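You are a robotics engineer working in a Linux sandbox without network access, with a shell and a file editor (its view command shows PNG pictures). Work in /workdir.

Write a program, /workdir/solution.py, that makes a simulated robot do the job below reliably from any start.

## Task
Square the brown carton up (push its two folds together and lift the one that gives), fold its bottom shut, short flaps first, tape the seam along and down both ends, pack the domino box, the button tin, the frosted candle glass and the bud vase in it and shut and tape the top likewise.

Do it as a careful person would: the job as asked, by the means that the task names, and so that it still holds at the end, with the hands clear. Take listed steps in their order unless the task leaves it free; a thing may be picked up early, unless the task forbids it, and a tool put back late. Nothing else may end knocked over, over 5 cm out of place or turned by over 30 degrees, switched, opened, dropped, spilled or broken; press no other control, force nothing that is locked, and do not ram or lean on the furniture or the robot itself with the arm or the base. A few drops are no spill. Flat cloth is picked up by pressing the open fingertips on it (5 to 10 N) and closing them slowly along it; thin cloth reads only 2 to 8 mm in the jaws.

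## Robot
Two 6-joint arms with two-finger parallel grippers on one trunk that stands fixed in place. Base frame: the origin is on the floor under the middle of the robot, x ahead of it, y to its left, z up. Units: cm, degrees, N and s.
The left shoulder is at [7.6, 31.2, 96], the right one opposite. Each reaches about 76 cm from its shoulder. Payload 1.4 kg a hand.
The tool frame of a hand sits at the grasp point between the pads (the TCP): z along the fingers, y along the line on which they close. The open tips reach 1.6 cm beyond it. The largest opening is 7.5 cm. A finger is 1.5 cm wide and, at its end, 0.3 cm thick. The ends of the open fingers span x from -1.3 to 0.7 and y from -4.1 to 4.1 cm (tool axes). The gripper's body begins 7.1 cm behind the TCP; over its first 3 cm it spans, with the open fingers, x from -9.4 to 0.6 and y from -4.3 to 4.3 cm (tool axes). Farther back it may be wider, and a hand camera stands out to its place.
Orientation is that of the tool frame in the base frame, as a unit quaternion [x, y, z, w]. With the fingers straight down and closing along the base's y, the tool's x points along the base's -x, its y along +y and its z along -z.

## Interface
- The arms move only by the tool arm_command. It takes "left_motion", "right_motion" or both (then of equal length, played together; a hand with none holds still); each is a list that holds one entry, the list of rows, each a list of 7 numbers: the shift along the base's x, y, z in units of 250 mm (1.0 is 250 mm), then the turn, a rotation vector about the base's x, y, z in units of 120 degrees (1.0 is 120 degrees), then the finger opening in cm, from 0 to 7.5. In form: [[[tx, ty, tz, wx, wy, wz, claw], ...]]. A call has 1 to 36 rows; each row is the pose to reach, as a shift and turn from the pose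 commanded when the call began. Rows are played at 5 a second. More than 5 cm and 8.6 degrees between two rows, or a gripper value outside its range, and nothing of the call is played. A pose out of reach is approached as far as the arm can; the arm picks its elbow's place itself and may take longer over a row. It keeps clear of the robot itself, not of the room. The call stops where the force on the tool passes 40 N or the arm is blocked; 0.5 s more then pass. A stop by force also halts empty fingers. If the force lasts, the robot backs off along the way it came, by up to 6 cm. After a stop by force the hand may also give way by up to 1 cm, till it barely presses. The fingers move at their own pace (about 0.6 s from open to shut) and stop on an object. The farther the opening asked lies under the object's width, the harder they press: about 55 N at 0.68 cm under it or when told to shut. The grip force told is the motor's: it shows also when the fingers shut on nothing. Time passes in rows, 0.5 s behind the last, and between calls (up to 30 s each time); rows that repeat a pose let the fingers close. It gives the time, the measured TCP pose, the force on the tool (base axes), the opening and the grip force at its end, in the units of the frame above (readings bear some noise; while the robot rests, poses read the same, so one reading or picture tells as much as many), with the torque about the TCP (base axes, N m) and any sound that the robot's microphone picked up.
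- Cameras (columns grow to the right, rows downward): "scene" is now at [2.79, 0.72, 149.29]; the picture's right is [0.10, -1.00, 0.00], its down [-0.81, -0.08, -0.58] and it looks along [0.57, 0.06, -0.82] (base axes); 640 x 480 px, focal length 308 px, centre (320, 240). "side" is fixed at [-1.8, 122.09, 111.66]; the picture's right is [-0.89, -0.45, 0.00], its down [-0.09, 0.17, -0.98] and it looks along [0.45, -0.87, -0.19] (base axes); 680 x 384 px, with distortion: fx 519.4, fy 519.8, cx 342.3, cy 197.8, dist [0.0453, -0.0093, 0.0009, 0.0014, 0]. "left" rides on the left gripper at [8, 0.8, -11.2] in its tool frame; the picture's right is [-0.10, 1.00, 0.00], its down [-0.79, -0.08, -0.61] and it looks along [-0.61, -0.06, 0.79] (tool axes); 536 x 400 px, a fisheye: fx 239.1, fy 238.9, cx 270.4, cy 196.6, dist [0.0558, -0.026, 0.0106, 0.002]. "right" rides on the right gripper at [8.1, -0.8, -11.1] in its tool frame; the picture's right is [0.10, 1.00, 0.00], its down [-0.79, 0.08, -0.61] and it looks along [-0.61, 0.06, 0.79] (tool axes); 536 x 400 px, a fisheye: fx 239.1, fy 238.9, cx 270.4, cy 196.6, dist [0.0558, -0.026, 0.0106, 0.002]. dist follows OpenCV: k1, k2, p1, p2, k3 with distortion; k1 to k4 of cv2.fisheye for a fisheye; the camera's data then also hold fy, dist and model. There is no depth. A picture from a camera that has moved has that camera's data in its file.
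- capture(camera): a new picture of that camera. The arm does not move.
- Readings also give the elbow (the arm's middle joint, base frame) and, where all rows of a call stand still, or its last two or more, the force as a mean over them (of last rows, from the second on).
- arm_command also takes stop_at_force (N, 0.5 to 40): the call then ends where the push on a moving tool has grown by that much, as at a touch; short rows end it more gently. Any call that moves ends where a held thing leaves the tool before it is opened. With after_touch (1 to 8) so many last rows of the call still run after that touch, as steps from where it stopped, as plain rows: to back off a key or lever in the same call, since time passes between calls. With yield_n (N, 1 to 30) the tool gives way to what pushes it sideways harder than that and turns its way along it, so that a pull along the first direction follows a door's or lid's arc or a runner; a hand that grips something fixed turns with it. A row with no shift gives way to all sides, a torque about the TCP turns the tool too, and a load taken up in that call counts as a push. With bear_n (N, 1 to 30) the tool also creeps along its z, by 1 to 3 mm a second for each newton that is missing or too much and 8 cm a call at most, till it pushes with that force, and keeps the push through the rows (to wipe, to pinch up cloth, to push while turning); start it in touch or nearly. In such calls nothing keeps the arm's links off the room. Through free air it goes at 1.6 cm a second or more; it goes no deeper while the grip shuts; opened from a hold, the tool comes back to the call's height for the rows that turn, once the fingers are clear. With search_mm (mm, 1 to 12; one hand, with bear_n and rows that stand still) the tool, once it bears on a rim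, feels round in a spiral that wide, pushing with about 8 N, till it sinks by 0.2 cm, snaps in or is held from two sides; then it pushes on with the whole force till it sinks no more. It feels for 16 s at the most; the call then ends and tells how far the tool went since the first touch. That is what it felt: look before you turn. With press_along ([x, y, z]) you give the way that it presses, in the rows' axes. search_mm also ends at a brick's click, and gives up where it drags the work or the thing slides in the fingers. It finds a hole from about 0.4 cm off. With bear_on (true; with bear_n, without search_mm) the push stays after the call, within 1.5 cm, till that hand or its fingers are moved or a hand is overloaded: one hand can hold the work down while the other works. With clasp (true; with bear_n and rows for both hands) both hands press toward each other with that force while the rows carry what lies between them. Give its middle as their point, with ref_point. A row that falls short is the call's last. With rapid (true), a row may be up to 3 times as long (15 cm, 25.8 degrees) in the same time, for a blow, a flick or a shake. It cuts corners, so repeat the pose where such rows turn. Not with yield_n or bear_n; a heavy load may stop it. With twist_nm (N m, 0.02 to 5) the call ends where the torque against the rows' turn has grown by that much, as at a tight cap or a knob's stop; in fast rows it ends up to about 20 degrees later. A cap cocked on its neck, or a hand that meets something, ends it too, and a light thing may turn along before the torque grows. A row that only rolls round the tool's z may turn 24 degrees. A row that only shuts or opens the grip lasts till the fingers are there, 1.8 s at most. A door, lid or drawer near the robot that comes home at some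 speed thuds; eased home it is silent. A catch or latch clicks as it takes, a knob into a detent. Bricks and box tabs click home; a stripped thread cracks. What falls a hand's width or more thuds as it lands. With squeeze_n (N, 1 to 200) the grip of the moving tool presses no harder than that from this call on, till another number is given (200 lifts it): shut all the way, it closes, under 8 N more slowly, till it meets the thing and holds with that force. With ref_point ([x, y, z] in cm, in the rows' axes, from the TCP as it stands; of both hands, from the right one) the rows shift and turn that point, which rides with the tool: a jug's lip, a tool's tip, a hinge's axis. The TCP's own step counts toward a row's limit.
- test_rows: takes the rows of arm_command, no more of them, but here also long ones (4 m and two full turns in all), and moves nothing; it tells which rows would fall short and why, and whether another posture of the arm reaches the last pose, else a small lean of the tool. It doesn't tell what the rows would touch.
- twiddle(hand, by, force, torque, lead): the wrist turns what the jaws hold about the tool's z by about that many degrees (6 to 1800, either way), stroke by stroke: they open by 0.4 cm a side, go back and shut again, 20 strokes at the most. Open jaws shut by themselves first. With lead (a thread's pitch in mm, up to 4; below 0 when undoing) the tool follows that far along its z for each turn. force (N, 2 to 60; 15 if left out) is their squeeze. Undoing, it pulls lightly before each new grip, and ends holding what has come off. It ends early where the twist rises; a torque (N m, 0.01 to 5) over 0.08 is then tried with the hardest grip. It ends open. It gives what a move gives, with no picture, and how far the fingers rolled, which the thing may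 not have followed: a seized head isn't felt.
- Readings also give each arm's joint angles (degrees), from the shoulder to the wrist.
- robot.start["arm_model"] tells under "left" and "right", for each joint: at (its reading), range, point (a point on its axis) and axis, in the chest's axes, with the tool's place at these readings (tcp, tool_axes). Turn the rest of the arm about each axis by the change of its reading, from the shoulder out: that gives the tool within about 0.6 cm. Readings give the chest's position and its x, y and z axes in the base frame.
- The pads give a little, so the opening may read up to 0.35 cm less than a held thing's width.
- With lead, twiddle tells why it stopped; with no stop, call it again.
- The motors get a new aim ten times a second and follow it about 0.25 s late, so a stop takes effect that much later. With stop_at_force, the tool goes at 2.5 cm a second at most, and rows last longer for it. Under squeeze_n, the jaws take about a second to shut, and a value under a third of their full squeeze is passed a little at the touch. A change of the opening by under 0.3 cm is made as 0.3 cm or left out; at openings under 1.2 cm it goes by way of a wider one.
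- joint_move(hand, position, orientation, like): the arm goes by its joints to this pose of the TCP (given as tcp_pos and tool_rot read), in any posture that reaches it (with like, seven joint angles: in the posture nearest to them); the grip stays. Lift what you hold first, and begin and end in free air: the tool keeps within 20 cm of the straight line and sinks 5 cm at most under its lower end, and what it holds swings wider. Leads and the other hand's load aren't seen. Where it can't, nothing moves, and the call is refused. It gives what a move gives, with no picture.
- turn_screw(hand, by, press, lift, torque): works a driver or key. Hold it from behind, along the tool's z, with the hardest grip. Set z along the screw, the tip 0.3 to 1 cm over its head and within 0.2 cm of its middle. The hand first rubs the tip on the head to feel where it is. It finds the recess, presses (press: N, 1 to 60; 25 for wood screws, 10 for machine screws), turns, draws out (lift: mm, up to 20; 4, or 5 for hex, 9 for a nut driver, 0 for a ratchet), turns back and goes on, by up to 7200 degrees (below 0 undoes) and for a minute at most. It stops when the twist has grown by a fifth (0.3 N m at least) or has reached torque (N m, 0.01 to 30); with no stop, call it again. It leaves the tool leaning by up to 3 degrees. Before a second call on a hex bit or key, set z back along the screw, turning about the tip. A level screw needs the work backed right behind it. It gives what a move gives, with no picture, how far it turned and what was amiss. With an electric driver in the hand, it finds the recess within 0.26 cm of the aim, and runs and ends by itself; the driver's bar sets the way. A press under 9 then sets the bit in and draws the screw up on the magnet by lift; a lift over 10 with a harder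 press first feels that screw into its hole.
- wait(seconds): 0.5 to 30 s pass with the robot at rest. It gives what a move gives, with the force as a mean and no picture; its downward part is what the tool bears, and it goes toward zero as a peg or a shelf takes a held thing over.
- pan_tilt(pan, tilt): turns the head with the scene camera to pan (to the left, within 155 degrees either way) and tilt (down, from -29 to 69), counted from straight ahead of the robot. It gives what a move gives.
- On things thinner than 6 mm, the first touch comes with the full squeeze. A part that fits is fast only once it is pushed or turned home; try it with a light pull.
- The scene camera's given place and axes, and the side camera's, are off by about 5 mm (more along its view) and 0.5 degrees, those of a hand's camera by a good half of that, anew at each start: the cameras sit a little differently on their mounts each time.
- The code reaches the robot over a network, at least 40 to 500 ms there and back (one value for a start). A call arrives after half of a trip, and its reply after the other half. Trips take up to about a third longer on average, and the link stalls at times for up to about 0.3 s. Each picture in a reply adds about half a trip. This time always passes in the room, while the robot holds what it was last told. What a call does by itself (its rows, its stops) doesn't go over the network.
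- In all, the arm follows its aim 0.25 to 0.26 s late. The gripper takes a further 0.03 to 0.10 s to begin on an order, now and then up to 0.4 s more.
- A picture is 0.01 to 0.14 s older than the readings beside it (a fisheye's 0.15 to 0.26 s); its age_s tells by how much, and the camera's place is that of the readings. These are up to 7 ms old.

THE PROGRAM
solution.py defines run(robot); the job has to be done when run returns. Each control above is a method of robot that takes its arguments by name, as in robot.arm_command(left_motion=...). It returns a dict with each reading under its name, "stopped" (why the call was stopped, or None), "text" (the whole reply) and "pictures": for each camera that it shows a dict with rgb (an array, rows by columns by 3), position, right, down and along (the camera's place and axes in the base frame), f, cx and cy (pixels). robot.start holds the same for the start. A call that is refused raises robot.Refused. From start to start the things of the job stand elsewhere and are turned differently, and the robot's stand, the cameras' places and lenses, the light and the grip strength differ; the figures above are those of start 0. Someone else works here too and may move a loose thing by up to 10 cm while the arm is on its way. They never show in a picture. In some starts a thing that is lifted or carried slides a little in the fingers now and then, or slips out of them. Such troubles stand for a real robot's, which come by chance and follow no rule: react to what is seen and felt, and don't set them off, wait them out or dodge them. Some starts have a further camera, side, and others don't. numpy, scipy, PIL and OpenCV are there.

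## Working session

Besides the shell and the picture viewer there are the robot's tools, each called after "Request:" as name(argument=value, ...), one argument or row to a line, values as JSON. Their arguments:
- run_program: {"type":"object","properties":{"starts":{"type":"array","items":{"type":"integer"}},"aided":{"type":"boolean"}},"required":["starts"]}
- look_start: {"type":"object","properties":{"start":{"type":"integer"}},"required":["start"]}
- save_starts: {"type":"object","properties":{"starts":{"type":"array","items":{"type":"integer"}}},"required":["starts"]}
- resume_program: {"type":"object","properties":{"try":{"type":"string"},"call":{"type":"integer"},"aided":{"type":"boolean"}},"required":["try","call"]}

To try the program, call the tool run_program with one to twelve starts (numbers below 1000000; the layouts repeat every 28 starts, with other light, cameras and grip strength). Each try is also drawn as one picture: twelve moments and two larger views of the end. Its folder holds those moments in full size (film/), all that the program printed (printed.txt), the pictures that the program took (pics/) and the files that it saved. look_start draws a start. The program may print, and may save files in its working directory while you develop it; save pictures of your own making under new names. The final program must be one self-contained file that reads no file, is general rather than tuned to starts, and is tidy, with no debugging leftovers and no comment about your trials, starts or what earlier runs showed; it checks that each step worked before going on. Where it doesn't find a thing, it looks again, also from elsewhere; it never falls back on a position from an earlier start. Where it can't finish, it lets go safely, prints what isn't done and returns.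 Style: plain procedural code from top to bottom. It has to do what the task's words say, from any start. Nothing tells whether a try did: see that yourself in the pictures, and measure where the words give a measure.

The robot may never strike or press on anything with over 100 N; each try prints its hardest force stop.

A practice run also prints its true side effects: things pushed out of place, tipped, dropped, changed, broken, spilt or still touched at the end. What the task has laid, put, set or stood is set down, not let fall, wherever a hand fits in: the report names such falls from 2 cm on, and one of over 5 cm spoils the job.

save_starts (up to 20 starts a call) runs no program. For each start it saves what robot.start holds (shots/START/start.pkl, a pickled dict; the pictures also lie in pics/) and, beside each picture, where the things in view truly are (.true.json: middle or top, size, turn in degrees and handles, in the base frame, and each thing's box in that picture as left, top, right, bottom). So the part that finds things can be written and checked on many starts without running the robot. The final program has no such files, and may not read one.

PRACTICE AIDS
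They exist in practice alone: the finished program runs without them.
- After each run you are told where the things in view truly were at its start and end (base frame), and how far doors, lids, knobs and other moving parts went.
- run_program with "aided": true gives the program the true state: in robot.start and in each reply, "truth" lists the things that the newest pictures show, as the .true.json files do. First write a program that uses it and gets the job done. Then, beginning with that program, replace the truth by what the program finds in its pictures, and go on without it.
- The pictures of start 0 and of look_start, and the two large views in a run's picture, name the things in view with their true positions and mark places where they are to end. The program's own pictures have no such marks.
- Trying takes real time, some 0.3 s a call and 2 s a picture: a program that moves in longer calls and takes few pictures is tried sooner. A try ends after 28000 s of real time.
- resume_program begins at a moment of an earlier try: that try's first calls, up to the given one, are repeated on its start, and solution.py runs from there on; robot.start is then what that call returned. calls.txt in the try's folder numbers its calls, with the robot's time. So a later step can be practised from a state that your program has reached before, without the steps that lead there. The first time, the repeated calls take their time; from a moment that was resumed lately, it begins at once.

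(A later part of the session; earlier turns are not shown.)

Request:
run_program(
  starts=[3,11,50,32,28,6,20,25,49,54,35,36],
  aided=true,
)

```text
start 3: the program ran to its end; ended at 1100 s after 611 calls; force stops 0; side effects: none; picture: runs/121_start3/film.png
truly, at the start (base frame, cm): brown carton middle [34.5, 5.5, 74.2], turned -90.0 degrees; domino box middle [55.8, 20.7, 75.7], turned -171.0 degrees; brown carton inside top [30.0, 5.5, 81.8], turned -90.0 degrees; button tin middle [54.7, 30.5, 75.7], turned 125.0 degrees; frosted candle glass middle [54.8, -4.5, 77.2], turned -79.0 degrees; bud vase middle [51.6, -26.7, 77.6], turned -38.0 degrees; tall shaker middle [31.5, 26.0, 78.7], turned -81.0 degrees; red tape gun middle [39.9, -40.8, 76.9], turned 6.0 degrees; brown carton left wall middle [34.5, 9.0, 74.8], turned to 2.0 degrees (shut 90.0, open 0.0); short shaker middle [27.5, 40.0, 76.7], turned -101.0 degrees; brown carton left bottom flap middle [26.0, 9.0, 74.8], turned to 0.0 degrees (shut 90.0, open 0.0); brown carton left top flap middle [43.0, 9.0, 74.8], turned to 0.0 degrees (shut 90.0, open 0.0); brown carton front bottom flap middle [25.6, 5.5, 74.2], turned to 0.0 degrees (shut 90.0, open 0.0); brown carton front top flap middle [43.4, 5.5, 74.2], turned to 0.0 degrees (shut 90.0, open 0.0); brown carton right bottom flap middle [26.0, -13.0, 74.4], turned to -0.0 degrees (shut 90.0, open 0.0); brown carton right wall middle [34.5, -13.0, 74.4], turned to 2.0 degrees (shut 90.0, open 0.0)
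truly, at the end (base frame, cm): brown carton middle [42.6, -4.3, 79.2], turned 167.0 degrees; domino box middle [44.4, 7.2, 76.4], turned 163.0 degrees; brown carton inside top [44.3, 3.2, 74.8], turned 167.0 degrees; button tin middle [42.9, -0.1, 76.2], turned 169.0 degrees; frosted candle glass middle [36.4, 2.1, 77.9], turned -2.0 degrees; bud vase middle [36.6, 9.8, 78.3], turned -2.0 degrees; short shaker middle [27.5, 40.0, 76.7], turned -101.0 degrees; red tape gun middle [40.1, -40.7, 76.9], turned 7.0 degrees; tall shaker middle [31.5, 26.0, 78.7], turned -81.0 degrees; brown carton back top flap middle [44.7, 7.1, 84.3], turned to 90.3 degrees (shut 90.0, open 0.0); brown carton right top flap middle [36.9, 5.0, 83.9], turned to 90.0 degrees (shut 90.0, open 0.0); brown carton back wall middle [45.5, 10.8, 79.2], turned to 92.1 degrees (shut 90.0, open 0.0)
truly, parts that move: brown carton left wall turns from 90 (shut) to 0 (open) degrees: 2 at the start, 2 to 126 on the way, 87.9 at the end; brown carton left bottom flap turns from 90 (shut) to 0 (open) degrees: 0 at the start, 0 to 172 on the way, 89.7 at the end; brown carton left top flap turns from 90 (shut) to 0 (open) degrees: 0 at the start, -5.5 to 170.7 on the way, 90.2 at the end; brown carton front bottom flap turns from 90 (shut) to 0 (open) degrees: 0 at the start, -8.2 to 90.4 on the way, 90 at the end; brown carton front top flap turns from 90 (shut) to 0 (open) degrees: 0 at the start, -6.1 to 90.4 on the way, 90.3 at the end; brown carton right bottom flap turns from 90 (shut) to 0 (open) degrees: -0 at the start, -0 to 165.8 on the way, 89.9 at the end; brown carton right wall turns from 90 (shut) to 0 (open) degrees: 2 at the start, 2 to 88 on the way, 87.9 at the end; brown carton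 right top flap turns from 90 (shut) to 0 (open) degrees: -0 at the start, -0 to 111.7 on the way, 90 at the end
make_room t=98: the frosted candle glass is not where it was
seal t=523: stopped in row 9 (right hand): the held thing left the tool; the comma
pack t=696: the frosted candle glass is not where it was

start 11: the program ran to its end; ended at 1138 s after 625 calls; force stops 0; side effects: none; picture: runs/121_start11/film.png
truly, at the start (base frame, cm): brown carton middle [44.5, 5.5, 74.2], turned -90.0 degrees; domino box middle [62.5, 42.6, 75.7], turned -31.0 degrees; brown carton inside top [40.0, 5.5, 81.8], turned -90.0 degrees; button tin middle [64.8, 2.6, 75.7], turned 48.0 degrees; frosted candle glass middle [64.9, -15.9, 77.2], turned -169.0 degrees; bud vase middle [55.8, -23.1, 77.6], turned -168.0 degrees; tall shaker middle [41.5, 26.0, 78.7], turned -81.0 degrees; brown carton left bottom flap middle [36.0, 9.0, 74.8], turned to 0.0 degrees (shut 90.0, open 0.0); short shaker middle [37.5, 40.0, 76.7], turned -101.0 degrees; brown carton left wall middle [44.5, 9.0, 74.8], turned to 2.0 degrees (shut 90.0, open 0.0); brown carton front bottom flap middle [35.6, 5.5, 74.2], turned to 0.0 degrees (shut 90.0, open 0.0); brown carton left top flap middle [53.0, 9.0, 74.8], turned to 0.0 degrees (shut 90.0, open 0.0); red tape gun middle [49.9, -40.8, 76.9], turned 6.0 degrees; brown carton front top flap middle [53.4, 5.5, 74.2], turned to 0.0 degrees (shut 90.0, open 0.0); brown carton back bottom flap middle [35.6, -9.5, 75.1], turned to 0.0 degrees (shut 90.0, open 0.0); brown carton back wall middle [44.5, -9.5, 75.1], turned to 178.0 degrees (shut 90.0, open 0.0)
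truly, at the end (base frame, cm): brown carton middle [41.9, -5.2, 79.2], turned 167.0 degrees; domino box middle [43.6, 5.7, 76.4], turned -13.0 degrees; brown carton inside top [43.7, 2.3, 74.8], turned 167.0 degrees; button tin middle [42.7, -0.7, 76.4], turned -9.0 degrees; frosted candle glass middle [34.8, 0.9, 77.9], turned -39.0 degrees; bud vase middle [36.3, 9.3, 78.3], turned -92.0 degrees; short shaker middle [37.5, 40.0, 76.7], turned -101.0 degrees; tall shaker middle [41.5, 26.0, 78.7], turned -81.0 degrees; red tape gun middle [50.6, -41.4, 76.9], turned 5.0 degrees; brown carton back top flap middle [44.2, 6.2, 84.4], turned to 89.2 degrees (shut 90.0, open 0.0); brown carton right top flap middle [36.3, 4.2, 83.9], turned to 89.9 degrees (shut 90.0, open 0.0); brown carton back wall middle [45.1, 9.9, 79.2], turned to 91.7 degrees (shut 90.0, open 0.0)
truly, parts that move: brown carton left bottom flap turns from 90 (shut) to 0 (open) degrees: 0 at the start, -1.1 to 172 on the way, 89.7 at the end; brown carton left wall turns from 90 (shut) to 0 (open) degrees: 2 at the start, 2 to 128.2 on the way, 88.3 at the end; brown carton front bottom flap turns from 90 (shut) to 0 (open) degrees: 0 at the start, -9.7 to 90.4 on the way, 90 at the end; brown carton left top flap turns from 90 (shut) to 0 (open) degrees: 0 at the start, -5.6 to 162.9 on the way, 90 at the end; brown carton front top flap turns from 90 (shut) to 0 (open) degrees: 0 at the start, -7.2 to 90.4 on the way, 90.3 at the end; brown carton back bottom flap turns from 90 (shut) to 0 (open) degrees: 0 at the start, -3.4 to 90.3 on the way, 90 at the end; brown carton back wall turns from 90 (shut) to 0 (open) degrees: 178 at the start, 51.8 to 178 on the way, 91.7 at the end; brown carton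 right bottom flap turns from 90 (shut) to 0 (open) degrees: -0 at the start, -1.7 to 156.6 on the way, 89.7 at the end
open_carton t=176: a flap was missed
turn_over t=566: stopped in row 5 (left hand): the held thing left the tool; the comman
pack t=607: the domino box was missed
pack t=739: the bud vase does not go down to the bottom of the carton

start 50: the program ran to its end; ended at 1049 s after 565 calls; force stops 0; side effects: none; picture: runs/121_start50/film.png
truly, at the start (base frame, cm): brown carton middle [37.5, -3.4, 74.2], turned -114.0 degrees; domino box middle [54.4, 31.1, 75.7], turned -58.0 degrees; brown carton inside top [33.4, -1.6, 81.8], turned -114.0 degrees; button tin middle [54.2, 14.6, 75.7], turned -144.0 degrees; frosted candle glass middle [55.0, -20.2, 77.2], turned -23.0 degrees; bud vase middle [46.9, -23.5, 77.6], turned 163.0 degrees; short shaker middle [27.5, 40.0, 76.7], turned -101.0 degrees; red tape gun middle [39.9, -40.8, 76.9], turned 6.0 degrees; tall shaker middle [31.5, 26.0, 78.7], turned -81.0 degrees; brown carton right top flap middle [37.8, -23.7, 74.4], turned to -0.0 degrees (shut 90.0, open 0.0); brown carton right wall middle [30.0, -20.3, 74.4], turned to 2.0 degrees (shut 90.0, open 0.0); brown carton back top flap middle [39.5, -20.7, 75.1], turned to 0.0 degrees (shut 90.0, open 0.0); brown carton back wall middle [31.4, -17.1, 75.1], turned to 178.0 degrees (shut 90.0, open 0.0); brown carton right bottom flap middle [22.2, -16.9, 74.4], turned to -0.0 degrees (shut 90.0, open 0.0); brown carton back bottom flap middle [23.3, -13.5, 75.1], turned to 0.0 degrees (shut 90.0, open 0.0)
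truly, at the end (base frame, cm): brown carton middle [40.5, -3.5, 79.2], turned 166.0 degrees; domino box middle [43.0, 7.7, 76.4], turned -7.0 degrees; brown carton inside top [42.4, 3.9, 74.8], turned 166.0 degrees; button tin middle [41.3, 0.6, 76.4], turned 175.0 degrees; frosted candle glass middle [33.5, 2.8, 77.9], turned -26.0 degrees; bud vase middle [34.9, 10.3, 78.3], turned -117.0 degrees; short shaker middle [27.5, 40.0, 76.7], turned -101.0 degrees; red tape gun middle [40.4, -41.1, 76.9], turned 5.0 degrees; tall shaker middle [31.5, 26.0, 78.7], turned -81.0 degrees; brown carton back top flap middle [42.9, 7.8, 84.3], turned to 89.9 degrees (shut 90.0, open 0.0); brown carton right top flap middle [35.1, 5.9, 83.9], turned to 89.9 degrees (shut 90.0, open 0.0); brown carton back wall middle [43.8, 11.5, 79.2], turned to 92.0 degrees (shut 90.0, open 0.0); brown carton right wall middle [31.3, 6.8, 79.2], turned to 88.0 degrees (shut 90.0, open 0.0)
truly, parts that move: brown carton right top flap turns from 90 (shut) to 0 (open) degrees: -0 at the start, -0 to 112.8 on the way, 89.9 at the end; brown carton right wall turns from 90 (shut) to 0 (open) degrees: 2 at the start, 2 to 89.8 on the way, 88 at the end; brown carton back top flap turns from 90 (shut) to 0 (open) degrees: 0 at the start, -0.3 to 90.3 on the way, 89.9 at the end; brown carton back wall turns from 90 (shut) to 0 (open) degrees: 178 at the start, 54.2 to 178 on the way, 92 at the end; brown carton right bottom flap turns from 90 (shut) to 0 (open) degrees: -0 at the start, -0 to 157.2 on the way, 89.7 at the end; brown carton back bottom flap turns from 90 (shut) to 0 (open) degrees: 0 at the start, -6.2 to 90.3 on the way, 90 at the end; brown carton left wall turns from 90 (shut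) to 0 (open) degrees: 2 at the start, 2 to 125.8 on the way, 88 at the end; brown carton front top flap turns from 90 (shut) to 0 (open) degrees: 0 at the start, -7.7 to 90.3 on the way, 90.3 at the end
make_room t=98: the frosted candle glass is not where it was

start 32: the program ran to its end; ended at 1136 s after 597 calls; force stops 0; side effects: none; picture: runs/121_start32/film.png
truly, at the start (base frame, cm): brown carton middle [30.2, -5.4, 74.2], turned -66.0 degrees; domino box middle [64.3, 27.1, 75.7], turned 155.0 degrees; brown carton inside top [26.2, -7.2, 81.8], turned -66.0 degrees; button tin middle [54.3, 15.8, 75.7], turned -42.0 degrees; frosted candle glass middle [53.7, -10.8, 77.2], turned -112.0 degrees; bud vase middle [56.2, -21.0, 77.6], turned 88.0 degrees; short shaker middle [27.5, 40.0, 76.7], turned -101.0 degrees; brown carton back wall middle [36.4, -19.1, 75.1], turned to 178.0 degrees (shut 90.0, open 0.0); brown carton back bottom flap middle [28.3, -22.7, 75.1], turned to 0.0 degrees (shut 90.0, open 0.0); brown carton back top flap middle [44.5, -15.4, 75.1], turned to 0.0 degrees (shut 90.0, open 0.0); brown carton right top flap middle [45.6, -18.8, 74.4], turned to -0.0 degrees (shut 90.0, open 0.0); tall shaker middle [31.5, 26.0, 78.7], turned -81.0 degrees; brown carton front bottom flap middle [22.1, -9.0, 74.2], turned to 0.0 degrees (shut 90.0, open 0.0); brown carton left wall middle [28.8, -2.2, 74.8], turned to 2.0 degrees (shut 90.0, open 0.0); brown carton front top flap middle [38.3, -1.8, 74.2], turned to 0.0 degrees (shut 90.0, open 0.0); brown carton left bottom flap middle [21.0, -5.7, 74.8], turned to 0.0 degrees (shut 90.0, open 0.0)
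truly, at the end (base frame, cm): brown carton middle [42.5, -2.8, 79.2], turned 170.0 degrees; domino box middle [43.9, 8.4, 76.4], turned 168.0 degrees; brown carton inside top [43.8, 4.8, 74.8], turned 170.0 degrees; button tin middle [42.4, 1.1, 76.3], turned -11.0 degrees; frosted candle glass middle [36.0, 3.4, 77.9], turned -49.0 degrees; bud vase middle [36.1, 11.1, 78.3], turned 120.0 degrees; short shaker middle [27.5, 40.0, 76.7], turned -101.0 degrees; tall shaker middle [31.5, 26.0, 78.7], turned -81.0 degrees; red tape gun middle [40.2, -41.1, 76.9], turned 5.0 degrees; brown carton back top flap middle [44.1, 8.6, 84.3], turned to 90.3 degrees (shut 90.0, open 0.0); brown carton right top flap middle [36.4, 6.2, 83.9], turned to 90.0 degrees (shut 90.0, open 0.0); brown carton back wall middle [44.7, 12.4, 79.2], turned to 91.7 degrees (shut 90.0, open 0.0); brown carton right wall middle [32.6, 6.8, 79.2], turned to 88.3 degrees (shut 90.0, open 0.0)
truly, parts that move: brown carton back wall turns from 90 (shut) to 0 (open) degrees: 178 at the start, 56 to 178 on the way, 91.7 at the end; brown carton back bottom flap turns from 90 (shut) to 0 (open) degrees: 0 at the start, -7.1 to 90.5 on the way, 90 at the end; brown carton back top flap turns from 90 (shut) to 0 (open) degrees: 0 at the start, -1.9 to 90.3 on the way, 90.3 at the end; brown carton right top flap turns from 90 (shut) to 0 (open) degrees: -0 at the start, -0 to 112 on the way, 90 at the end; brown carton front bottom flap turns from 90 (shut) to 0 (open) degrees: 0 at the start, -6.3 to 90.7 on the way, 90 at the end; brown carton left wall turns from 90 (shut) to 0 (open) degrees: 2 at the start, 2 to 124 on the way, 88.3 at the end; brown carton front top flap turns from 90 (shut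) to 0 (open) degrees: 0 at the start, -5.8 to 90.4 on the way, 90.3 at the end; brown carton left bottom flap turns from 90 (shut) to 0 (open) degrees: 0 at the start, 0 to 172 on the way, 89.7 at the end
make_room t=104: the frosted candle glass is not where it was

start 28: the program ran to its end; ended at 1217 s after 606 calls; force stops 0; side effects: none; picture: runs/121_start28/film.png
truly, at the start (base frame, cm): brown carton middle [51.7, 3.0, 74.2], turned -109.0 degrees; domino box middle [59.1, 27.3, 75.7], turned 164.0 degrees; brown carton inside top [47.5, 4.4, 81.8], turned -109.0 degrees; button tin middle [66.0, 39.7, 75.7], turned -44.0 degrees; frosted candle glass middle [42.8, -30.8, 77.2], turned -21.0 degrees; bud vase middle [64.6, -17.7, 77.6], turned -165.0 degrees; brown carton back bottom flap middle [38.5, -8.4, 75.1], turned to 0.0 degrees (shut 90.0, open 0.0); brown carton right bottom flap middle [37.7, -11.8, 74.4], turned to -0.0 degrees (shut 90.0, open 0.0); brown carton back wall middle [46.9, -11.2, 75.1], turned to 178.0 degrees (shut 90.0, open 0.0); short shaker middle [42.5, 35.0, 76.7], turned -101.0 degrees; brown carton front bottom flap middle [43.3, 5.8, 74.2], turned to 0.0 degrees (shut 90.0, open 0.0); brown carton left bottom flap middle [44.8, 9.0, 74.8], turned to 0.0 degrees (shut 90.0, open 0.0); brown carton back top flap middle [55.3, -14.1, 75.1], turned to 0.0 degrees (shut 90.0, open 0.0); brown carton left wall middle [52.9, 6.3, 74.8], turned to 2.0 degrees (shut 90.0, open 0.0); brown carton front top flap middle [60.2, 0.1, 74.2], turned to 0.0 degrees (shut 90.0, open 0.0); brown carton left top flap middle [60.9, 3.6, 74.8], turned to 0.0 degrees (shut 90.0, open 0.0)
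truly, at the end (base frame, cm): brown carton middle [34.8, -2.0, 79.2], turned 87.0 degrees; domino box middle [46.4, -3.1, 76.4], turned 86.0 degrees; brown carton inside top [42.5, -2.4, 74.8], turned 87.0 degrees; button tin middle [39.1, -2.8, 76.3], turned -90.0 degrees; frosted candle glass middle [39.4, 4.1, 77.9], turned -4.0 degrees; bud vase middle [47.0, 5.6, 78.3], turned -148.0 degrees; short shaker middle [42.5, 35.0, 76.7], turned -101.0 degrees; brown carton left top flap middle [41.9, -13.3, 87.7], turned to 1.4 degrees (shut 90.0, open 0.0); tall shaker middle [46.5, 21.0, 78.7], turned -81.0 degrees; brown carton right top flap middle [43.0, 8.9, 87.7], turned to 1.5 degrees (shut 90.0, open 0.0); brown carton left wall middle [41.9, -13.4, 79.2], turned to 88.5 degrees (shut 90.0, open 0.0); red tape gun middle [55.3, -46.6, 76.9], turned 1.0 degrees; brown carton front top flap middle [34.7, -2.0, 88.1], turned to -1.4 degrees (shut 90.0, open 0.0); brown carton right wall middle [43.1, 9.0, 79.2], turned to 88.5 degrees (shut 90.0, open 0.0)
truly, parts that move: brown carton back bottom flap turns from 90 (shut) to 0 (open) degrees: 0 at the start, -11.1 to 90.6 on the way, 89.9 at the end; brown carton right bottom flap turns from 90 (shut) to 0 (open) degrees: -0 at the start, -0.7 to 171.7 on the way, 89.7 at the end; brown carton back wall turns from 90 (shut) to 0 (open) degrees: 178 at the start, 57 to 178 on the way, 91.5 at the end; brown carton front bottom flap turns from 90 (shut) to 0 (open) degrees: 0 at the start, -12.7 to 90.8 on the way, 90 at the end; brown carton left bottom flap turns from 90 (shut) to 0 (open) degrees: 0 at the start, 0 to 169.7 on the way, 89.7 at the end; brown carton back top flap turns from 90 (shut) to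 0 (open) degrees: 0 at the start, -0.2 to 16.8 on the way, 3.8 at the end; brown carton left wall turns from 90 (shut) to 0 (open) degrees: 2 at the start, 2 to 123 on the way, 88.5 at the end; brown carton front top flap turns from 90 (shut) to 0 (open) degrees: 0 at the start, -3.4 to 5.1 on the way, -1.4 at the end
prepare t=142: stopped in row 6 (left hand): the held thing left the tool; the comman
prepare t=161: the button tin was missed
pack t=786: stopped in row 3 (left hand): the held thing left the tool; the comman
shut_short_flaps t=945: a flap is stuck
shut_short_flaps t=973: a flap is stuck
shut_short_flaps t=1000: a flap is stuck
shut_short_flaps t=1028: a flap is stuck
shut_short_flaps t=1056: a flap is stuck
shut_short_flaps t=1083: a flap is stuck
shut_short_flaps t=1131: a flap is stuck
shut_short_flaps t=1158: a flap is stuck
shut_short_flaps t=1185: a flap is stuck
GAVE UP shut_short_flaps

start 6: the program ran to its end; ended at 1064 s after 621 calls; force stops 0; side effects: none; picture: runs/121_start6/film.png
truly, at the start (base frame, cm): brown carton middle [46.4, -4.3, 74.2], turned -82.0 degrees; domino box middle [64.8, 27.9, 75.7], turned 166.0 degrees; brown carton inside top [42.0, -4.9, 81.8], turned -82.0 degrees; button tin middle [64.5, 39.4, 75.7], turned 34.0 degrees; frosted candle glass middle [64.4, 0.4, 77.2], turned -70.0 degrees; bud vase middle [70.5, -11.4, 77.6], turned -121.0 degrees; brown carton back bottom flap middle [39.8, -20.4, 75.1], turned to 0.0 degrees (shut 90.0, open 0.0); brown carton front bottom flap middle [37.6, -5.6, 74.2], turned to 0.0 degrees (shut 90.0, open 0.0); brown carton left bottom flap middle [37.5, -2.0, 74.8], turned to 0.0 degrees (shut 90.0, open 0.0); short shaker middle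 [42.5, 40.0, 76.7], turned -101.0 degrees; brown carton back wall middle [48.6, -19.1, 75.1], turned to 178.0 degrees (shut 90.0, open 0.0); brown carton left wall middle [45.9, -0.8, 74.8], turned to 2.0 degrees (shut 90.0, open 0.0); brown carton back top flap middle [57.4, -17.8, 75.1], turned to 0.0 degrees (shut 90.0, open 0.0); brown carton front top flap middle [55.2, -3.0, 74.2], turned to 0.0 degrees (shut 90.0, open 0.0); brown carton left top flap middle [54.3, 0.4, 74.8], turned to 0.0 degrees (shut 90.0, open 0.0); tall shaker middle [46.5, 26.0, 78.7], turned -81.0 degrees
truly, at the end (base frame, cm): brown carton middle [44.5, -2.2, 79.3], turned 170.0 degrees; domino box middle [47.0, 9.1, 76.4], turned 171.0 degrees; button tin middle [45.6, 1.8, 76.3], turned -8.0 degrees; frosted candle glass middle [38.2, 2.8, 77.9], turned 69.0 degrees; bud vase middle [39.0, 10.0, 78.3], turned 49.0 degrees; short shaker middle [42.5, 40.0, 76.7], turned -101.0 degrees; tall shaker middle [46.5, 26.0, 78.7], turned -81.0 degrees; brown carton back top flap middle [46.6, 12.2, 88.0], turned to 12.8 degrees (shut 90.0, open 0.0); red tape gun middle [53.9, -40.4, 76.9], turned 8.0 degrees; brown carton right top flap middle [38.3, 6.7, 84.3], turned to 84.1 degrees (shut 90.0, open 0.0); brown carton back wall middle [46.7, 13.0, 79.2], turned to 91.6 degrees (shut 90.0, open 0.0); brown carton right wall middle [34.6, 7.3, 79.2], turned to 88.4 degrees (shut 90.0, open 0.0)
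truly, parts that move: brown carton back bottom flap turns from 90 (shut) to 0 (open) degrees: 0 at the start, -6.3 to 90.3 on the way, 89.9 at the end; brown carton front bottom flap turns from 90 (shut) to 0 (open) degrees: 0 at the start, -10.6 to 90.3 on the way, 89.9 at the end; brown carton left bottom flap turns from 90 (shut) to 0 (open) degrees: 0 at the start, 0 to 166.6 on the way, 89.7 at the end; brown carton back wall turns from 90 (shut) to 0 (open) degrees: 178 at the start, 53.4 to 178 on the way, 91.6 at the end; brown carton left wall turns from 90 (shut) to 0 (open) degrees: 2 at the start, 2 to 126.6 on the way, 88.4 at the end; brown carton back top flap turns from 90 (shut) to 0 (open) degrees: 0 at the start, -1.1 to 30.7 on the way, 12.8 at the end; brown carton front top flap turns from 90 (shut) to 0 (open) degrees: 0 at the start, -4 to 7.4 on the way, 1.4 at the end; brown carton left top flap turns from 90 (shut) to 0 (open) degrees: 0 at the start, -5.3 to 138.8 on the way, 77.3 at the end
pack t=584: stopped in row 4 (left hand): the held thing left the tool; the comman
shut_short_flaps t=797: stopped in row 4 (right hand): the arm was blocked; the commanded pose
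shut_long_flaps t=843: a flap is stuck
shut_long_flaps t=869: a flap is stuck
shut_long_flaps t=894: a flap is stuck
shut_long_flaps t=919: a flap is stuck
shut_long_flaps t=960: a flap is stuck
shut_long_flaps t=986: a flap is stuck
shut_long_flaps t=1010: a flap is stuck
shut_long_flaps t=1036: a flap is stuck
GAVE UP shut_long_flaps

start 20: the program ran to its end; ended at 1110 s after 537 calls; force stops 0; side effects: none; picture: runs/121_start20/film.png
truly, at the start (base frame, cm): brown carton middle [48.6, -13.8, 74.2], turned -81.0 degrees; domino box middle [56.6, 27.9, 75.7], turned -8.0 degrees; brown carton inside top [44.2, -14.5, 81.8], turned -81.0 degrees; button tin middle [58.5, 14.8, 75.7], turned -2.0 degrees; frosted candle glass middle [64.7, 5.1, 77.2], turned -133.0 degrees; bud vase middle [69.9, -25.3, 77.6], turned -152.0 degrees; brown carton front bottom flap middle [39.8, -15.2, 74.2], turned to 0.0 degrees (shut 90.0, open 0.0); brown carton left bottom flap middle [39.6, -11.7, 74.8], turned to 0.0 degrees (shut 90.0, open 0.0); brown carton back bottom flap middle [42.2, -30.0, 75.1], turned to 0.0 degrees (shut 90.0, open 0.0); brown carton left wall middle [48.0, -10.3, 74.8], turned to 2.0 degrees (shut 90.0, open 0.0); short shaker middle [42.5, 30.0, 76.7], turned -101.0 degrees; brown carton back wall middle [51.0, -28.6, 75.1], turned to 178.0 degrees (shut 90.0, open 0.0); brown carton left top flap middle [56.4, -9.0, 74.8], turned to 0.0 degrees (shut 90.0, open 0.0); brown carton front top flap middle [57.3, -12.4, 74.2], turned to 0.0 degrees (shut 90.0, open 0.0); brown carton back top flap middle [59.7, -27.2, 75.1], turned to 0.0 degrees (shut 90.0, open 0.0); tall shaker middle [46.5, 16.0, 78.7],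 turned -81.0 degrees
truly, at the end (base frame, cm): brown carton middle [49.3, -6.7, 79.2], turned -92.0 degrees; domino box middle [45.3, -8.5, 76.3], turned -90.0 degrees; brown carton inside top [41.7, -6.5, 74.8], turned -92.0 degrees; button tin middle [38.8, -8.2, 76.3], turned -90.0 degrees; frosted candle glass middle [67.4, -35.5, 77.2], turned 176.0 degrees; bud vase middle [74.1, -25.9, 77.6], turned -79.0 degrees; brown carton right top flap middle [41.3, -17.9, 87.7], turned to -1.5 degrees (shut 90.0, open 0.0); short shaker middle [42.5, 30.0, 76.7], turned -101.0 degrees; brown carton right wall middle [41.3, -17.9, 79.2], turned to 88.2 degrees (shut 90.0, open 0.0); tall shaker middle [44.3, 19.7, 78.7], turned -89.0 degrees; brown carton back top flap middle [33.9, -6.6, 88.1], turned to -1.4 degrees (shut 90.0, open 0.0); red tape gun middle [56.7, -50.7, 76.9], turned 2.0 degrees; brown carton right bottom flap middle [41.3, -14.0, 74.6], turned to 89.9 degrees (shut 90.0, open 0.0); brown carton left top flap middle [42.0, 4.6, 87.7], turned to -1.0 degrees (shut 90.0, open 0.0)
truly, parts that move: brown carton front bottom flap turns from 90 (shut) to 0 (open) degrees: 0 at the start, -9.3 to 90.3 on the way, 90.2 at the end; brown carton left bottom flap turns from 90 (shut) to 0 (open) degrees: 0 at the start, 0 to 166.4 on the way, 89.9 at the end; brown carton back bottom flap turns from 90 (shut) to 0 (open) degrees: 0 at the start, -8 to 90.3 on the way, 90.2 at the end; brown carton left wall turns from 90 (shut) to 0 (open) degrees: 2 at the start, 2 to 128.9 on the way, 88.2 at the end; brown carton back wall turns from 90 (shut) to 0 (open) degrees: 178 at the start, 51.2 to 178 on the way, 91.8 at the end; brown carton left top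 flap turns from 90 (shut) to 0 (open) degrees: 0 at the start, -1.3 to 0 on the way, -1 at the end; brown carton front top flap turns from 90 (shut) to 0 (open) degrees: 0 at the start, -1.8 to 2.5 on the way, 0.7 at the end; brown carton back top flap turns from 90 (shut) to 0 (open) degrees: 0 at the start, -2 to 4.4 on the way, -1.4 at the end
open_carton t=192: a flap was missed
turn_over t=771: a flap was missed
pack t=846: the button tin was missed
pack t=888: the button tin is not where it was
pack t=940: the bud vase was missed
pack t=960: the bud vase was missed
pack t=974: stopped in row 21 (right hand): the arm was blocked; the commanded pos
pack t=994: the bud vase was missed
pack t=1009: stopped in row 21 (right hand): the arm was blocked; the commanded pos
pack t=1022: stopped in row 21 (right hand): the arm was blocked; the commanded pos
pack t=1042: the bud vase was missed
pack t=1061: the bud vase was missed
pack t=1081: the bud vase was missed
GAVE UP pack

start 25: the program ran to its end; ended at 1115 s after 634 calls; force stops 0; side effects: none; picture: runs/121_start25/film.png
truly, at the start (base frame, cm): brown carton middle [50.1, -3.2, 74.2], turned -80.0 degrees; domino box middle [65.6, 23.6, 75.7], turned 105.0 degrees; brown carton inside top [45.7, -4.0, 81.8], turned -80.0 degrees; button tin middle [52.6, 40.2, 75.7], turned 147.0 degrees; frosted candle glass middle [63.8, -30.5, 77.2], turned -110.0 degrees; bud vase middle [41.0, -33.1, 77.6], turned 114.0 degrees; brown carton back bottom flap middle [43.9, -19.5, 75.1], turned to 0.0 degrees (shut 90.0, open 0.0); brown carton front bottom flap middle [41.3, -4.7, 74.2], turned to 0.0 degrees (shut 90.0, open 0.0); brown carton left bottom flap middle [41.1, -1.2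, 74.8], turned to 0.0 degrees (shut 90.0, open 0.0); short shaker middle [42.5, 35.0, 76.7], turned -101.0 degrees; brown carton back wall middle [52.6, -18.0, 75.1], turned to 178.0 degrees (shut 90.0, open 0.0); brown carton left wall middle [49.5, 0.3, 74.8], turned to 2.0 degrees (shut 90.0, open 0.0); tall shaker middle [46.5, 21.0, 78.7], turned -81.0 degrees; brown carton back top flap middle [61.4, -16.5, 75.1], turned to 0.0 degrees (shut 90.0, open 0.0); brown carton front top flap middle [58.8, -1.7, 74.2], turned to 0.0 degrees (shut 90.0, open 0.0); brown carton left top flap middle [57.8, 1.7, 74.8], turned to 0.0 degrees (shut 90.0, open 0.0)
truly, at the end (base frame, cm): brown carton middle [45.1, -6.7, 79.2], turned 178.0 degrees; domino box middle [46.4, 5.4, 76.4], turned 176.0 degrees; brown carton inside top [45.4, 1.0, 74.8], turned 178.0 degrees; button tin middle [45.6, -1.8, 76.4], turned -175.0 degrees; frosted candle glass middle [37.6, -2.3, 77.9], turned 117.0 degrees; bud vase middle [36.5, 6.3, 78.3], turned -165.0 degrees; short shaker middle [42.5, 35.0, 76.7], turned -101.0 degrees; tall shaker middle [46.5, 21.0, 78.7], turned -81.0 degrees; red tape gun middle [52.9, -45.0, 76.9], turned 12.0 degrees; brown carton back top flap middle [45.0, 7.8, 88.0], turned to 14.4 degrees (shut 90.0, open 0.0); brown carton front top flap middle [45.1, -6.6, 88.1], turned to 1.4 degrees (shut 90.0, open 0.0)
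truly, parts that move: brown carton back bottom flap turns from 90 (shut) to 0 (open) degrees: 0 at the start, -4.4 to 90.4 on the way, 90 at the end; brown carton front bottom flap turns from 90 (shut) to 0 (open) degrees: 0 at the start, -7 to 90.3 on the way, 90 at the end; brown carton left bottom flap turns from 90 (shut) to 0 (open) degrees: 0 at the start, 0 to 166.6 on the way, 89.7 at the end; brown carton back wall turns from 90 (shut) to 0 (open) degrees: 178 at the start, 52 to 178 on the way, 92.2 at the end; brown carton left wall turns from 90 (shut) to 0 (open) degrees: 2 at the start, 2 to 128 on the way, 87.8 at the end; brown carton back top flap turns from 90 (shut) to 0 (open) degrees: 0 at the start, -0.2 to 31.3 on the way, 14.4 at the end; brown carton front top flap turns from 90 (shut) to 0 (open) degrees: 0 at the start, -1.8 to 3.7 on the way, 1.4 at the end; brown carton left top flap turns from 90 (shut) to 0 (open) degrees: 0 at the start, -5.4 to 138.7 on the way, 77.3 at the end
seal t=412: the tape gun is not where it was
pack t=628: the domino box was missed
shut_short_flaps t=836: stopped in row 4 (right hand): the arm was blocked; the commanded pose
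shut_long_flaps t=883: a flap is stuck
shut_long_flaps t=910: a flap is stuck
shut_long_flaps t=936: a flap is stuck
shut_long_flaps t=962: a flap is stuck
shut_long_flaps t=1007: a flap is stuck
shut_long_flaps t=1034: a flap is stuck
shut_long_flaps t=1060: a flap is stuck
shut_long_flaps t=1086: a flap is stuck
GAVE UP shut_long_flaps

start 49: the program ran to its end; ended at 1019 s after 554 calls; force stops 0; side effects: none; picture: runs/121_start49/film.png
truly, at the start (base frame, cm): domino box middle [38.8, 24.7, 75.7], turned 98.0 degrees; brown carton inside top [30.1, 5.0, 81.8], turned -84.0 degrees; button tin middle [56.6, -3.7, 75.7], turned 161.0 degrees; frosted candle glass middle [59.2, -23.2, 77.2], turned 133.0 degrees; bud vase middle [29.1, -25.7, 77.6], turned -125.0 degrees; tall shaker middle [31.5, 26.0, 78.7], turned -81.0 degrees; brown carton back bottom flap middle [27.3, -10.4, 75.1], turned to 0.0 degrees (shut 90.0, open 0.0); brown carton back wall middle [36.1, -9.5, 75.1], turned to 178.0 degrees (shut 90.0, open 0.0); brown carton left wall middle [34.1, 8.9, 74.8], turned to 2.0 degrees (shut 90.0, open 0.0); brown carton left bottom flap middle [25.7, 8.0, 74.8], turned to 0.0 degrees (shut 90.0, open 0.0); brown carton front bottom flap middle [25.7, 4.5, 74.2], turned to 0.0 degrees (shut 90.0, open 0.0); brown carton left top flap middle [42.6, 9.9, 74.8], turned to 0.0 degrees (shut 90.0, open 0.0); brown carton back top flap middle [44.9, -8.5, 75.1], turned to 0.0 degrees (shut 90.0, open 0.0); brown carton front top flap middle [43.3, 6.4, 74.2], turned to 0.0 degrees (shut 90.0, open 0.0); short shaker middle [27.5, 40.0, 76.7], turned -101.0 degrees; red tape gun middle [39.9, -40.8, 76.9], turned 6.0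 degrees
truly, at the end (base frame, cm): brown carton middle [39.8, -1.5, 79.3], turned 102.0 degrees; domino box middle [50.8, 3.4, 76.3], turned 112.0 degrees; brown carton inside top [47.3, 0.2, 74.8], turned 102.0 degrees; button tin middle [44.0, 0.4, 76.3], turned 103.0 degrees; frosted candle glass middle [60.6, -50.7, 77.2], turned 92.0 degrees; bud vase middle [60.6, -30.4, 77.6], turned 136.0 degrees; short shaker middle [27.5, 40.0, 76.7], turned -101.0 degrees; tall shaker middle [31.5, 26.0, 78.7], turned -81.0 degrees; red tape gun middle [39.9, -40.3, 76.9], turned 6.0 degrees; brown carton right top flap middle [44.9, 11.4, 87.7], turned to -1.5 degrees (shut 90.0, open 0.0); brown carton left top flap middle [49.7, -10.7, 87.7], turned to -1.4 degrees (shut 90.0, open 0.0); brown carton right wall middle [44.9, 11.3, 79.3], turned to 88.5 degrees (shut 90.0, open 0.0)
truly, parts that move: brown carton back bottom flap turns from 90 (shut) to 0 (open) degrees: 0 at the start, -7 to 90.3 on the way, 89.9 at the end; brown carton back wall turns from 90 (shut) to 0 (open) degrees: 178 at the start, 50.3 to 178 on the way, 91.5 at the end; brown carton left wall turns from 90 (shut) to 0 (open) degrees: 2 at the start, 2 to 129.7 on the way, 88.5 at the end; brown carton left bottom flap turns from 90 (shut) to 0 (open) degrees: 0 at the start, -2.8 to 172 on the way, 89.7 at the end; brown carton front bottom flap turns from 90 (shut) to 0 (open) degrees: 0 at the start, -2.5 to 90.6 on the way, 90 at the end; brown carton left top flap turns from 90 (shut) to 0 (open) degrees: 0 at the start, -5.7 to 1.2 on the way, -1.4 at the end; brown carton back top flap turns from 90 (shut) to 0 (open) degrees: 0 at the start, -2.7 to 4.2 on the way, -1.4 at the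 end; brown carton front top flap turns from 90 (shut) to 0 (open) degrees: 0 at the start, -1.5 to 7.1 on the way, -1.4 at the end
pack t=697: the bud vase does not go down to the bottom of the carton
pack t=768: the bud vase does not go down to the bottom of the carton
pack t=839: the bud vase does not go down to the bottom of the carton
pack t=910: the bud vase does not go down to the bottom of the carton
pack t=981: the bud vase does not go down to the bottom of the carton
GAVE UP pack

start 54: the program ran to its end; ended at 1385 s after 754 calls; force stops 0; side effects: none; picture: runs/121_start54/film.png
truly, at the start (base frame, cm): domino box middle [60.6, 24.4, 75.7], turned 113.0 degrees; brown carton inside top [35.5, 2.1, 81.8], turned -73.0 degrees; button tin middle [66.3, 4.5, 75.7], turned 160.0 degrees; frosted candle glass middle [43.1, -25.7, 77.2], turned 138.0 degrees; bud vase middle [65.0, -12.4, 77.6], turned -91.0 degrees; brown carton back bottom flap middle [35.7, -13.5, 75.1], turned to 0.0 degrees (shut 90.0, open 0.0); brown carton left bottom flap middle [30.6, 4.3, 74.8], turned to 0.0 degrees (shut 90.0, open 0.0); brown carton left wall middle [38.7, 6.8, 74.8], turned to 2.0 degrees (shut 90.0, open 0.0); brown carton front bottom flap middle [31.2, 0.8, 74.2], turned to 0.0 degrees (shut 90.0, open 0.0); tall shaker middle [41.5, 26.0, 78.7], turned -81.0 degrees; brown carton back wall middle [44.2, -10.9, 75.1], turned to 178.0 degrees (shut 90.0, open 0.0); brown carton left top flap middle [46.8, 9.3, 74.8], turned to 0.0 degrees (shut 90.0, open 0.0); brown carton front top flap middle [48.2, 6.1, 74.2], turned to 0.0 degrees (shut 90.0, open 0.0); brown carton back top flap middle [52.7, -8.2, 75.1], turned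 to 0.0 degrees (shut 90.0, open 0.0); short shaker middle [37.5, 40.0, 76.7], turned -101.0 degrees; red tape gun middle [49.9, -40.8, 76.9], turned 6.0 degrees
truly, at the end (base frame, cm): brown carton middle [38.0, -5.6, 79.2], turned 84.0 degrees; domino box middle [48.9, -5.8, 76.4], turned 85.0 degrees; brown carton inside top [45.7, -6.3, 74.8], turned 84.0 degrees; button tin middle [41.7, -5.4, 76.3], turned 86.0 degrees; frosted candle glass middle [43.7, 1.3, 77.9], turned -99.0 degrees; bud vase middle [51.3, 2.0, 78.3], turned -58.0 degrees; short shaker middle [37.5, 40.0, 76.7], turned -101.0 degrees; tall shaker middle [41.5, 26.0, 78.7], turned -81.0 degrees; brown carton left top flap middle [44.6, -17.2, 87.7], turned to 1.5 degrees (shut 90.0, open 0.0); red tape gun middle [52.2, -42.4, 76.9], turned 7.0 degrees; brown carton left wall middle [44.6, -17.3, 79.2], turned to 88.5 degrees (shut 90.0, open 0.0); brown carton front top flap middle [38.0, -5.6, 88.1], turned to -0.5 degrees (shut 90.0, open 0.0); brown carton right top flap middle [46.8, 4.9, 87.7], turned to 1.5 degrees (shut 90.0, open 0.0); brown carton left bottom flap middle [44.9, -13.5, 74.5], turned to 89.7 degrees (shut 90.0, open 0.0)
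truly, parts that move: brown carton back bottom flap turns from 90 (shut) to 0 (open) degrees: 0 at the start, -8.4 to 90.4 on the way, 90 at the end; brown carton left bottom flap turns from 90 (shut) to 0 (open) degrees: 0 at the start, -1 to 171 on the way, 89.7 at the end; brown carton left wall turns from 90 (shut) to 0 (open) degrees: 2 at the start, 2 to 124.6 on the way, 88.5 at the end; brown carton front bottom flap turns from 90 (shut) to 0 (open) degrees: 0 at the start, -5.3 to 90.5 on the way, 90 at the end; brown carton back wall turns from 90 (shut) to 0 (open) degrees: 178 at the start, 55.4 to 178 on the way, 91.5 at the end; brown carton left top flap turns from 90 (shut) to 0 (open) degrees: 0 at the start, -5.8 to 2.5 on the way, 1.5 at the end; brown carton front top flap turns from 90 (shut) to 0 (open) degrees: 0 at the start, -5.8 to 11 on the way, -0.5 at the end; brown carton back top flap turns from 90 (shut) to 0 (open) degrees: 0 at the start, -0.6 to 18.6 on the way, 7.1 at the end
seal t=422: the flaps do not lie shut
seal t=487: the flaps do not lie shut
seal t=586: the flaps do not lie shut
seal t=695: the roller has left the seam
turn_over t=911: stopped in row 4 (left hand): the held thing left the tool; the comman
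pack t=997: the button tin was missed
pack t=1015: stopped in row 5 (left hand): the held thing left the tool; the comman
shut_short_flaps t=1128: a flap is stuck
shut_short_flaps t=1154: a flap is stuck
shut_short_flaps t=1179: a flap is stuck
shut_short_flaps t=1205: a flap is stuck
shut_short_flaps t=1230: a flap is stuck
shut_short_flaps t=1255: a flap is stuck
shut_short_flaps t=1280: a flap is stuck
shut_short_flaps t=1306: a flap is stuck
shut_short_flaps t=1331: a flap is stuck
shut_short_flaps t=1356: a flap is stuck
GAVE UP shut_short_flaps

start 35: the program ran to its end; ended at 1062 s after 593 calls; force stops 0; side effects: none; picture: runs/121_start35/film.png
truly, at the start (base frame, cm): brown carton middle [48.5, -1.9, 74.2], turned -95.0 degrees; domino box middle [53.7, 20.5, 75.7], turned -93.0 degrees; brown carton inside top [44.1, -1.5, 81.8], turned -95.0 degrees; button tin middle [70.5, 0.8, 75.7], turned 29.0 degrees; frosted candle glass middle [43.0, -36.8, 77.2], turned 110.0 degrees; bud vase middle [72.8, -19.4, 77.6], turned -68.0 degrees; brown carton back bottom flap middle [38.4, -16.1, 75.1], turned to 0.0 degrees (shut 90.0, open 0.0); brown carton right bottom flap middle [38.5, -19.6, 74.4], turned to -0.0 degrees (shut 90.0, open 0.0); tall shaker middle [46.5, 16.0, 78.7], turned -81.0 degrees; brown carton back wall middle [47.3, -16.8, 75.1], turned to 178.0 degrees (shut 90.0, open 0.0); brown carton left bottom flap middle [40.3, 2.3, 74.8], turned to 0.0 degrees (shut 90.0, open 0.0); brown carton front bottom flap middle [39.6, -1.2, 74.2], turned to 0.0 degrees (shut 90.0, open 0.0); short shaker middle [42.5, 30.0, 76.7], turned -101.0 degrees; brown carton left wall middle [48.8, 1.6, 74.8], turned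 to 2.0 degrees (shut 90.0, open 0.0); brown carton back top flap middle [56.1, -17.5, 75.1], turned to 0.0 degrees (shut 90.0, open 0.0); brown carton left top flap middle [57.2, 0.9, 74.8], turned to 0.0 degrees (shut 90.0, open 0.0)
truly, at the end (base frame, cm): brown carton middle [47.1, -10.7, 79.2], turned 169.0 degrees; domino box middle [48.9, 0.9, 76.4], turned -9.0 degrees; brown carton inside top [48.6, -3.2, 74.8], turned 169.0 degrees; button tin middle [47.7, -6.0, 76.4], turned -8.0 degrees; frosted candle glass middle [40.6, -4.0, 77.9], turned -87.0 degrees; bud vase middle [40.8, 3.6, 78.3], turned 43.0 degrees; short shaker middle [42.5, 30.0, 76.7], turned -101.0 degrees; red tape gun middle [54.2, -50.2, 76.9], turned 8.0 degrees; tall shaker middle [46.5, 16.0, 78.7], turned -82.0 degrees; brown carton front top flap middle [47.9, -7.0, 84.3], turned to 90.2 degrees (shut 90.0, open 0.0)
truly, parts that move: brown carton back bottom flap turns from 90 (shut) to 0 (open) degrees: 0 at the start, -4.8 to 90.4 on the way, 90 at the end; brown carton right bottom flap turns from 90 (shut) to 0 (open) degrees: -0 at the start, -0 to 161.6 on the way, 89.7 at the end; brown carton back wall turns from 90 (shut) to 0 (open) degrees: 178 at the start, 49.6 to 178 on the way, 92.2 at the end; brown carton left bottom flap turns from 90 (shut) to 0 (open) degrees: 0 at the start, 0 to 172 on the way, 89.7 at the end; brown carton front bottom flap turns from 90 (shut) to 0 (open) degrees: 0 at the start, -5.2 to 90.4 on the way, 90 at the end; brown carton left wall turns from 90 (shut) to 0 (open) degrees: 2 at the start, 2 to 130.4 on the way, 87.8 at the end; brown carton back top flap turns from 90 (shut) to 0 (open) degrees: 0 at the start, -0.2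 to 90.3 on the way, 90.3 at the end; brown carton left top flap turns from 90 (shut) to 0 (open) degrees: 0 at the start, -5.4 to 171.2 on the way, 90.2 at the end
turn_over t=542: stopped in row 6 (right hand): the held thing left the tool; the comma

start 36: the program ran to its end; ended at 1080 s after 583 calls; force stops 0; side effects: none; picture: runs/121_start36/film.png
truly, at the start (base frame, cm): brown carton middle [45.1, -1.6, 74.2], turned -64.0 degrees; domino box middle [53.4, 36.6, 75.7], turned 164.0 degrees; brown carton inside top [41.1, -3.6, 81.8], turned -64.0 degrees; button tin middle [70.7, 3.8, 75.7], turned 74.0 degrees; frosted candle glass middle [65.8, -30.7, 77.2], turned 18.0 degrees; bud vase middle [69.1, -7.2, 77.6], turned 29.0 degrees; brown carton front bottom flap middle [37.1, -5.5, 74.2], turned to 0.0 degrees (shut 90.0, open 0.0); brown carton left bottom flap middle [35.9, -2.2, 74.8], turned to 0.0 degrees (shut 90.0, open 0.0); brown carton back bottom flap middle [43.7, -19.0, 75.1], turned to 0.0 degrees (shut 90.0, open 0.0); brown carton left wall middle [43.6, 1.6, 74.8], turned to 2.0 degrees (shut 90.0, open 0.0); brown carton back wall middle [51.7, -15.1, 75.1], turned to 178.0 degrees (shut 90.0, open 0.0); short shaker middle [42.5, 35.0, 76.7], turned -101.0 degrees; brown carton left top flap middle [51.2, 5.3, 74.8], turned to 0.0 degrees (shut 90.0, open 0.0); brown carton front top flap middle [53.1, 2.3, 74.2], turned to 0.0 degrees (shut 90.0, open 0.0); brown carton back top flap middle [59.7, -11.2, 75.1], turned to 0.0 degrees (shut 90.0, open 0.0); tall shaker middle [46.5, 21.0, 78.7], turned -81.0 degrees
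truly, at the end (base frame, cm): brown carton middle [45.6, -4.3, 79.2], turned 171.0 degrees; domino box middle [47.0, 7.1, 76.4], turned 176.0 degrees; brown carton inside top [46.9, 3.2, 74.8], turned 171.0 degrees; button tin middle [45.7, -0.2, 76.2], turned 172.0 degrees; frosted candle glass middle [39.1, 1.6, 77.9], turned -170.0 degrees; bud vase middle [39.2, 8.0, 78.3], turned 135.0 degrees; short shaker middle [42.5, 35.0, 76.7], turned -101.0 degrees; tall shaker middle [46.5, 21.0, 78.7], turned -81.0 degrees; red tape gun middle [55.1, -46.5, 76.9], turned 9.0 degrees; brown carton right top flap middle [39.5, 4.5, 83.9], turned to 90.0 degrees (shut 90.0, open 0.0); brown carton back top flap middle [47.2, 7.1, 84.3], turned to 90.3 degrees (shut 90.0, open 0.0); brown carton back wall middle [47.8, 10.9, 79.2], turned to 91.2 degrees (shut 90.0, open 0.0)
truly, parts that move: brown carton front bottom flap turns from 90 (shut) to 0 (open) degrees: 0 at the start, -3.8 to 90.5 on the way, 90 at the end; brown carton left bottom flap turns from 90 (shut) to 0 (open) degrees: 0 at the start, -0.5 to 171 on the way, 89.7 at the end; brown carton back bottom flap turns from 90 (shut) to 0 (open) degrees: 0 at the start, -8.1 to 90.4 on the way, 90 at the end; brown carton left wall turns from 90 (shut) to 0 (open) degrees: 2 at the start, 2 to 127.9 on the way, 88.8 at the end; brown carton back wall turns from 90 (shut) to 0 (open) degrees: 178 at the start, 52.1 to 178 on the way, 91.2 at the end; brown carton left top flap turns from 90 (shut) to 0 (open) degrees: 0 at the start, -5.4 to 172 on the way, 90.2 at the end; brown carton front top flap turns from 90 (shut) to 0 (open) degrees: 0 at the start, -3.3 to 90.3 on the way, 90.3 at the end; brown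 carton back top flap turns from 90 (shut) to 0 (open) degrees: 0 at the start, -1.2 to 90.3 on the way, 90.3 at the end
prepare t=130: the button tin was missed
```

```bash
cd /workdir; cat t19.py; python t19.py 121
```

```text
"""per packed thing: hand, carton shift (across, along toward pointing, turn), thing's final place in carton"""
import sys,re,glob,numpy as np
f=lambda s:[float(x) for x in re.findall(r'-?\d+\.?\d*',s)]
for d in sorted(sum((glob.glob('runs/'+a+'*') for a in sys.argv[1:]),[])):
    out=[]; cur=None
    for l in open(d+'/log.txt'):
        if l.startswith('pack hold') and "'" in l: cur=dict(hand='L' if "'left'" in l else 'R',box=[],c=[])
        if cur is None: continue
        m=re.search(r'wall .* (\[[^\]]*\]) (-?[\d.]+)$',l)
        if m: cur['box'].append(f(m.group(1))[:2]+[float(m.group(2))])
        m=re.match(r'\s+(domino box|button tin|bud vase|frosted candle glass) c=(\[.*?\])',l)
        if m: cur['c'].append(f(m.group(2))); cur['name']=m.group(1)
        if l.startswith('Trouble'): cur['bad']=1
        if l.startswith('MARK'):
            if len(cur['box'])>=3:
                a,b,c=cur['box'][0],cur['box'][-1],cur['c'][-1]; t=np.radians(b[2]); dx,dy=c[0]-b[0],c[1]-b[1]
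                out.append('%s%s%s %+.1f %+.1f %+3.0f @%+.1f %+.1f'%(cur['name'][:3],cur['hand'],'!' if 'bad' in cur else ' ',b[0]-a[0],b[1]-a[1],b[2]-a[2],dx*np.cos(t)+dy*np.sin(t),-dx*np.sin(t)+dy*np.cos(t)))
            cur=None
    if out: print(d[5:].ljust(12),' | '.join(out[:5]))
121_start11  domL  +2.0 -1.3  -1 @+2.3 +1.1 | butL  -1.0 -0.7  -6 @-3.3 +0.1 | budR! +3.1 +2.9  +1 @+3.0 +8.8 | budR  +0.0 +0.1  +0 @+5.4 +8.5 | froR  +0.0 +0.0  +0 @-3.5 +8.3
121_start20  domL  +0.3 -0.4  +2 @+3.0 -2.0 | butL  -1.9 -0.3  -2 @-2.8 -1.5
121_start25  domL  +0.4 -0.1  +0 @+3.5 -1.2 | butL  -1.1 -0.1  -1 @-3.4 -0.0 | budR  +0.0 +0.0  +0 @+5.3 +8.6 | froR  +0.0 +0.0  +0 @-3.6 +7.9
121_start28  domL  +0.5 -0.2  +0 @+3.6 -0.7 | butL  -0.6 -0.1  -1 @-3.5 -0.6 | budR  +0.0 +0.0  +0 @+4.3 +8.0 | froR  +0.0 +0.0  +0 @-3.4 +6.2
121_start3   domL  +1.2 -0.3  +3 @+3.5 +0.8 | butL  -0.2 +0.0  +0 @-3.5 +0.5 | budR  +0.0 +0.0  +0 @+4.9 +8.5 | froR  +0.0 +0.0  +0 @-2.7 +7.3
121_start32  domL  +0.9 -0.2  +1 @+3.3 +0.3 | butL  -0.5 +0.0  +0 @-3.7 +1.1 | budR  +0.0 +0.0  +0 @+4.9 +8.5 | froR  +0.0 +0.0  +0 @-2.6 +7.4
121_start35  domL  +0.8 -0.2  +1 @+3.4 -0.0 | butL  -0.2 +0.0  +0 @-3.1 +0.3 | budR  +0.0 +0.0  +0 @+5.4 +8.6 | froR  +0.0 +0.0  +0 @-2.1 +7.6
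121_start36  domL  +0.8 -0.1  +1 @+3.1 +1.0 | butL  -0.2 +0.0  +0 @-3.7 +0.5 | budR  +0.0 +0.0  +0 @+3.5 +8.2 | froR  +0.0 -0.4  +1 @-2.9 +7.3
121_start49  domL  +1.4 -0.3  +2 @+3.4 +2.0 | butL  +0.4 +0.3  -4 @-3.1 +1.1 | budR! +3.1 +3.1  +1 @+2.6 +8.7 | budR! +4.3 +4.7  +2 @+1.8 +8.8 | budR! +3.9 +4.2  +4 @+2.5 +8.5
121_start50  domL  +1.2 -1.2  -1 @+3.0 -0.3 | butL  -0.6 -0.9  -6 @-3.5 +0.1 | budR  +0.1 +0.2  +0 @+4.5 +8.4 | froR  +0.0 +0.0  -0 @-3.1 +8.1
121_start54  domL  +1.2 -0.1  +2 @+2.9 +0.5 | butL  -0.2 +0.1  -0 @-3.9 +0.8 | budR  +0.0 +0.0  +0 @+4.8 +8.5 | froR  +0.0 -0.6  +1 @-2.7 +7.4
121_start6   domL  +0.6 -0.3  +1 @+3.6 -0.9 | butL  -0.7 +0.1  -0 @-3.5 -0.6 | budR  +0.0 +0.1  +0 @+3.6 +7.0 | froR  +0.0 +0.0  +0 @-3.7 +7.1
```

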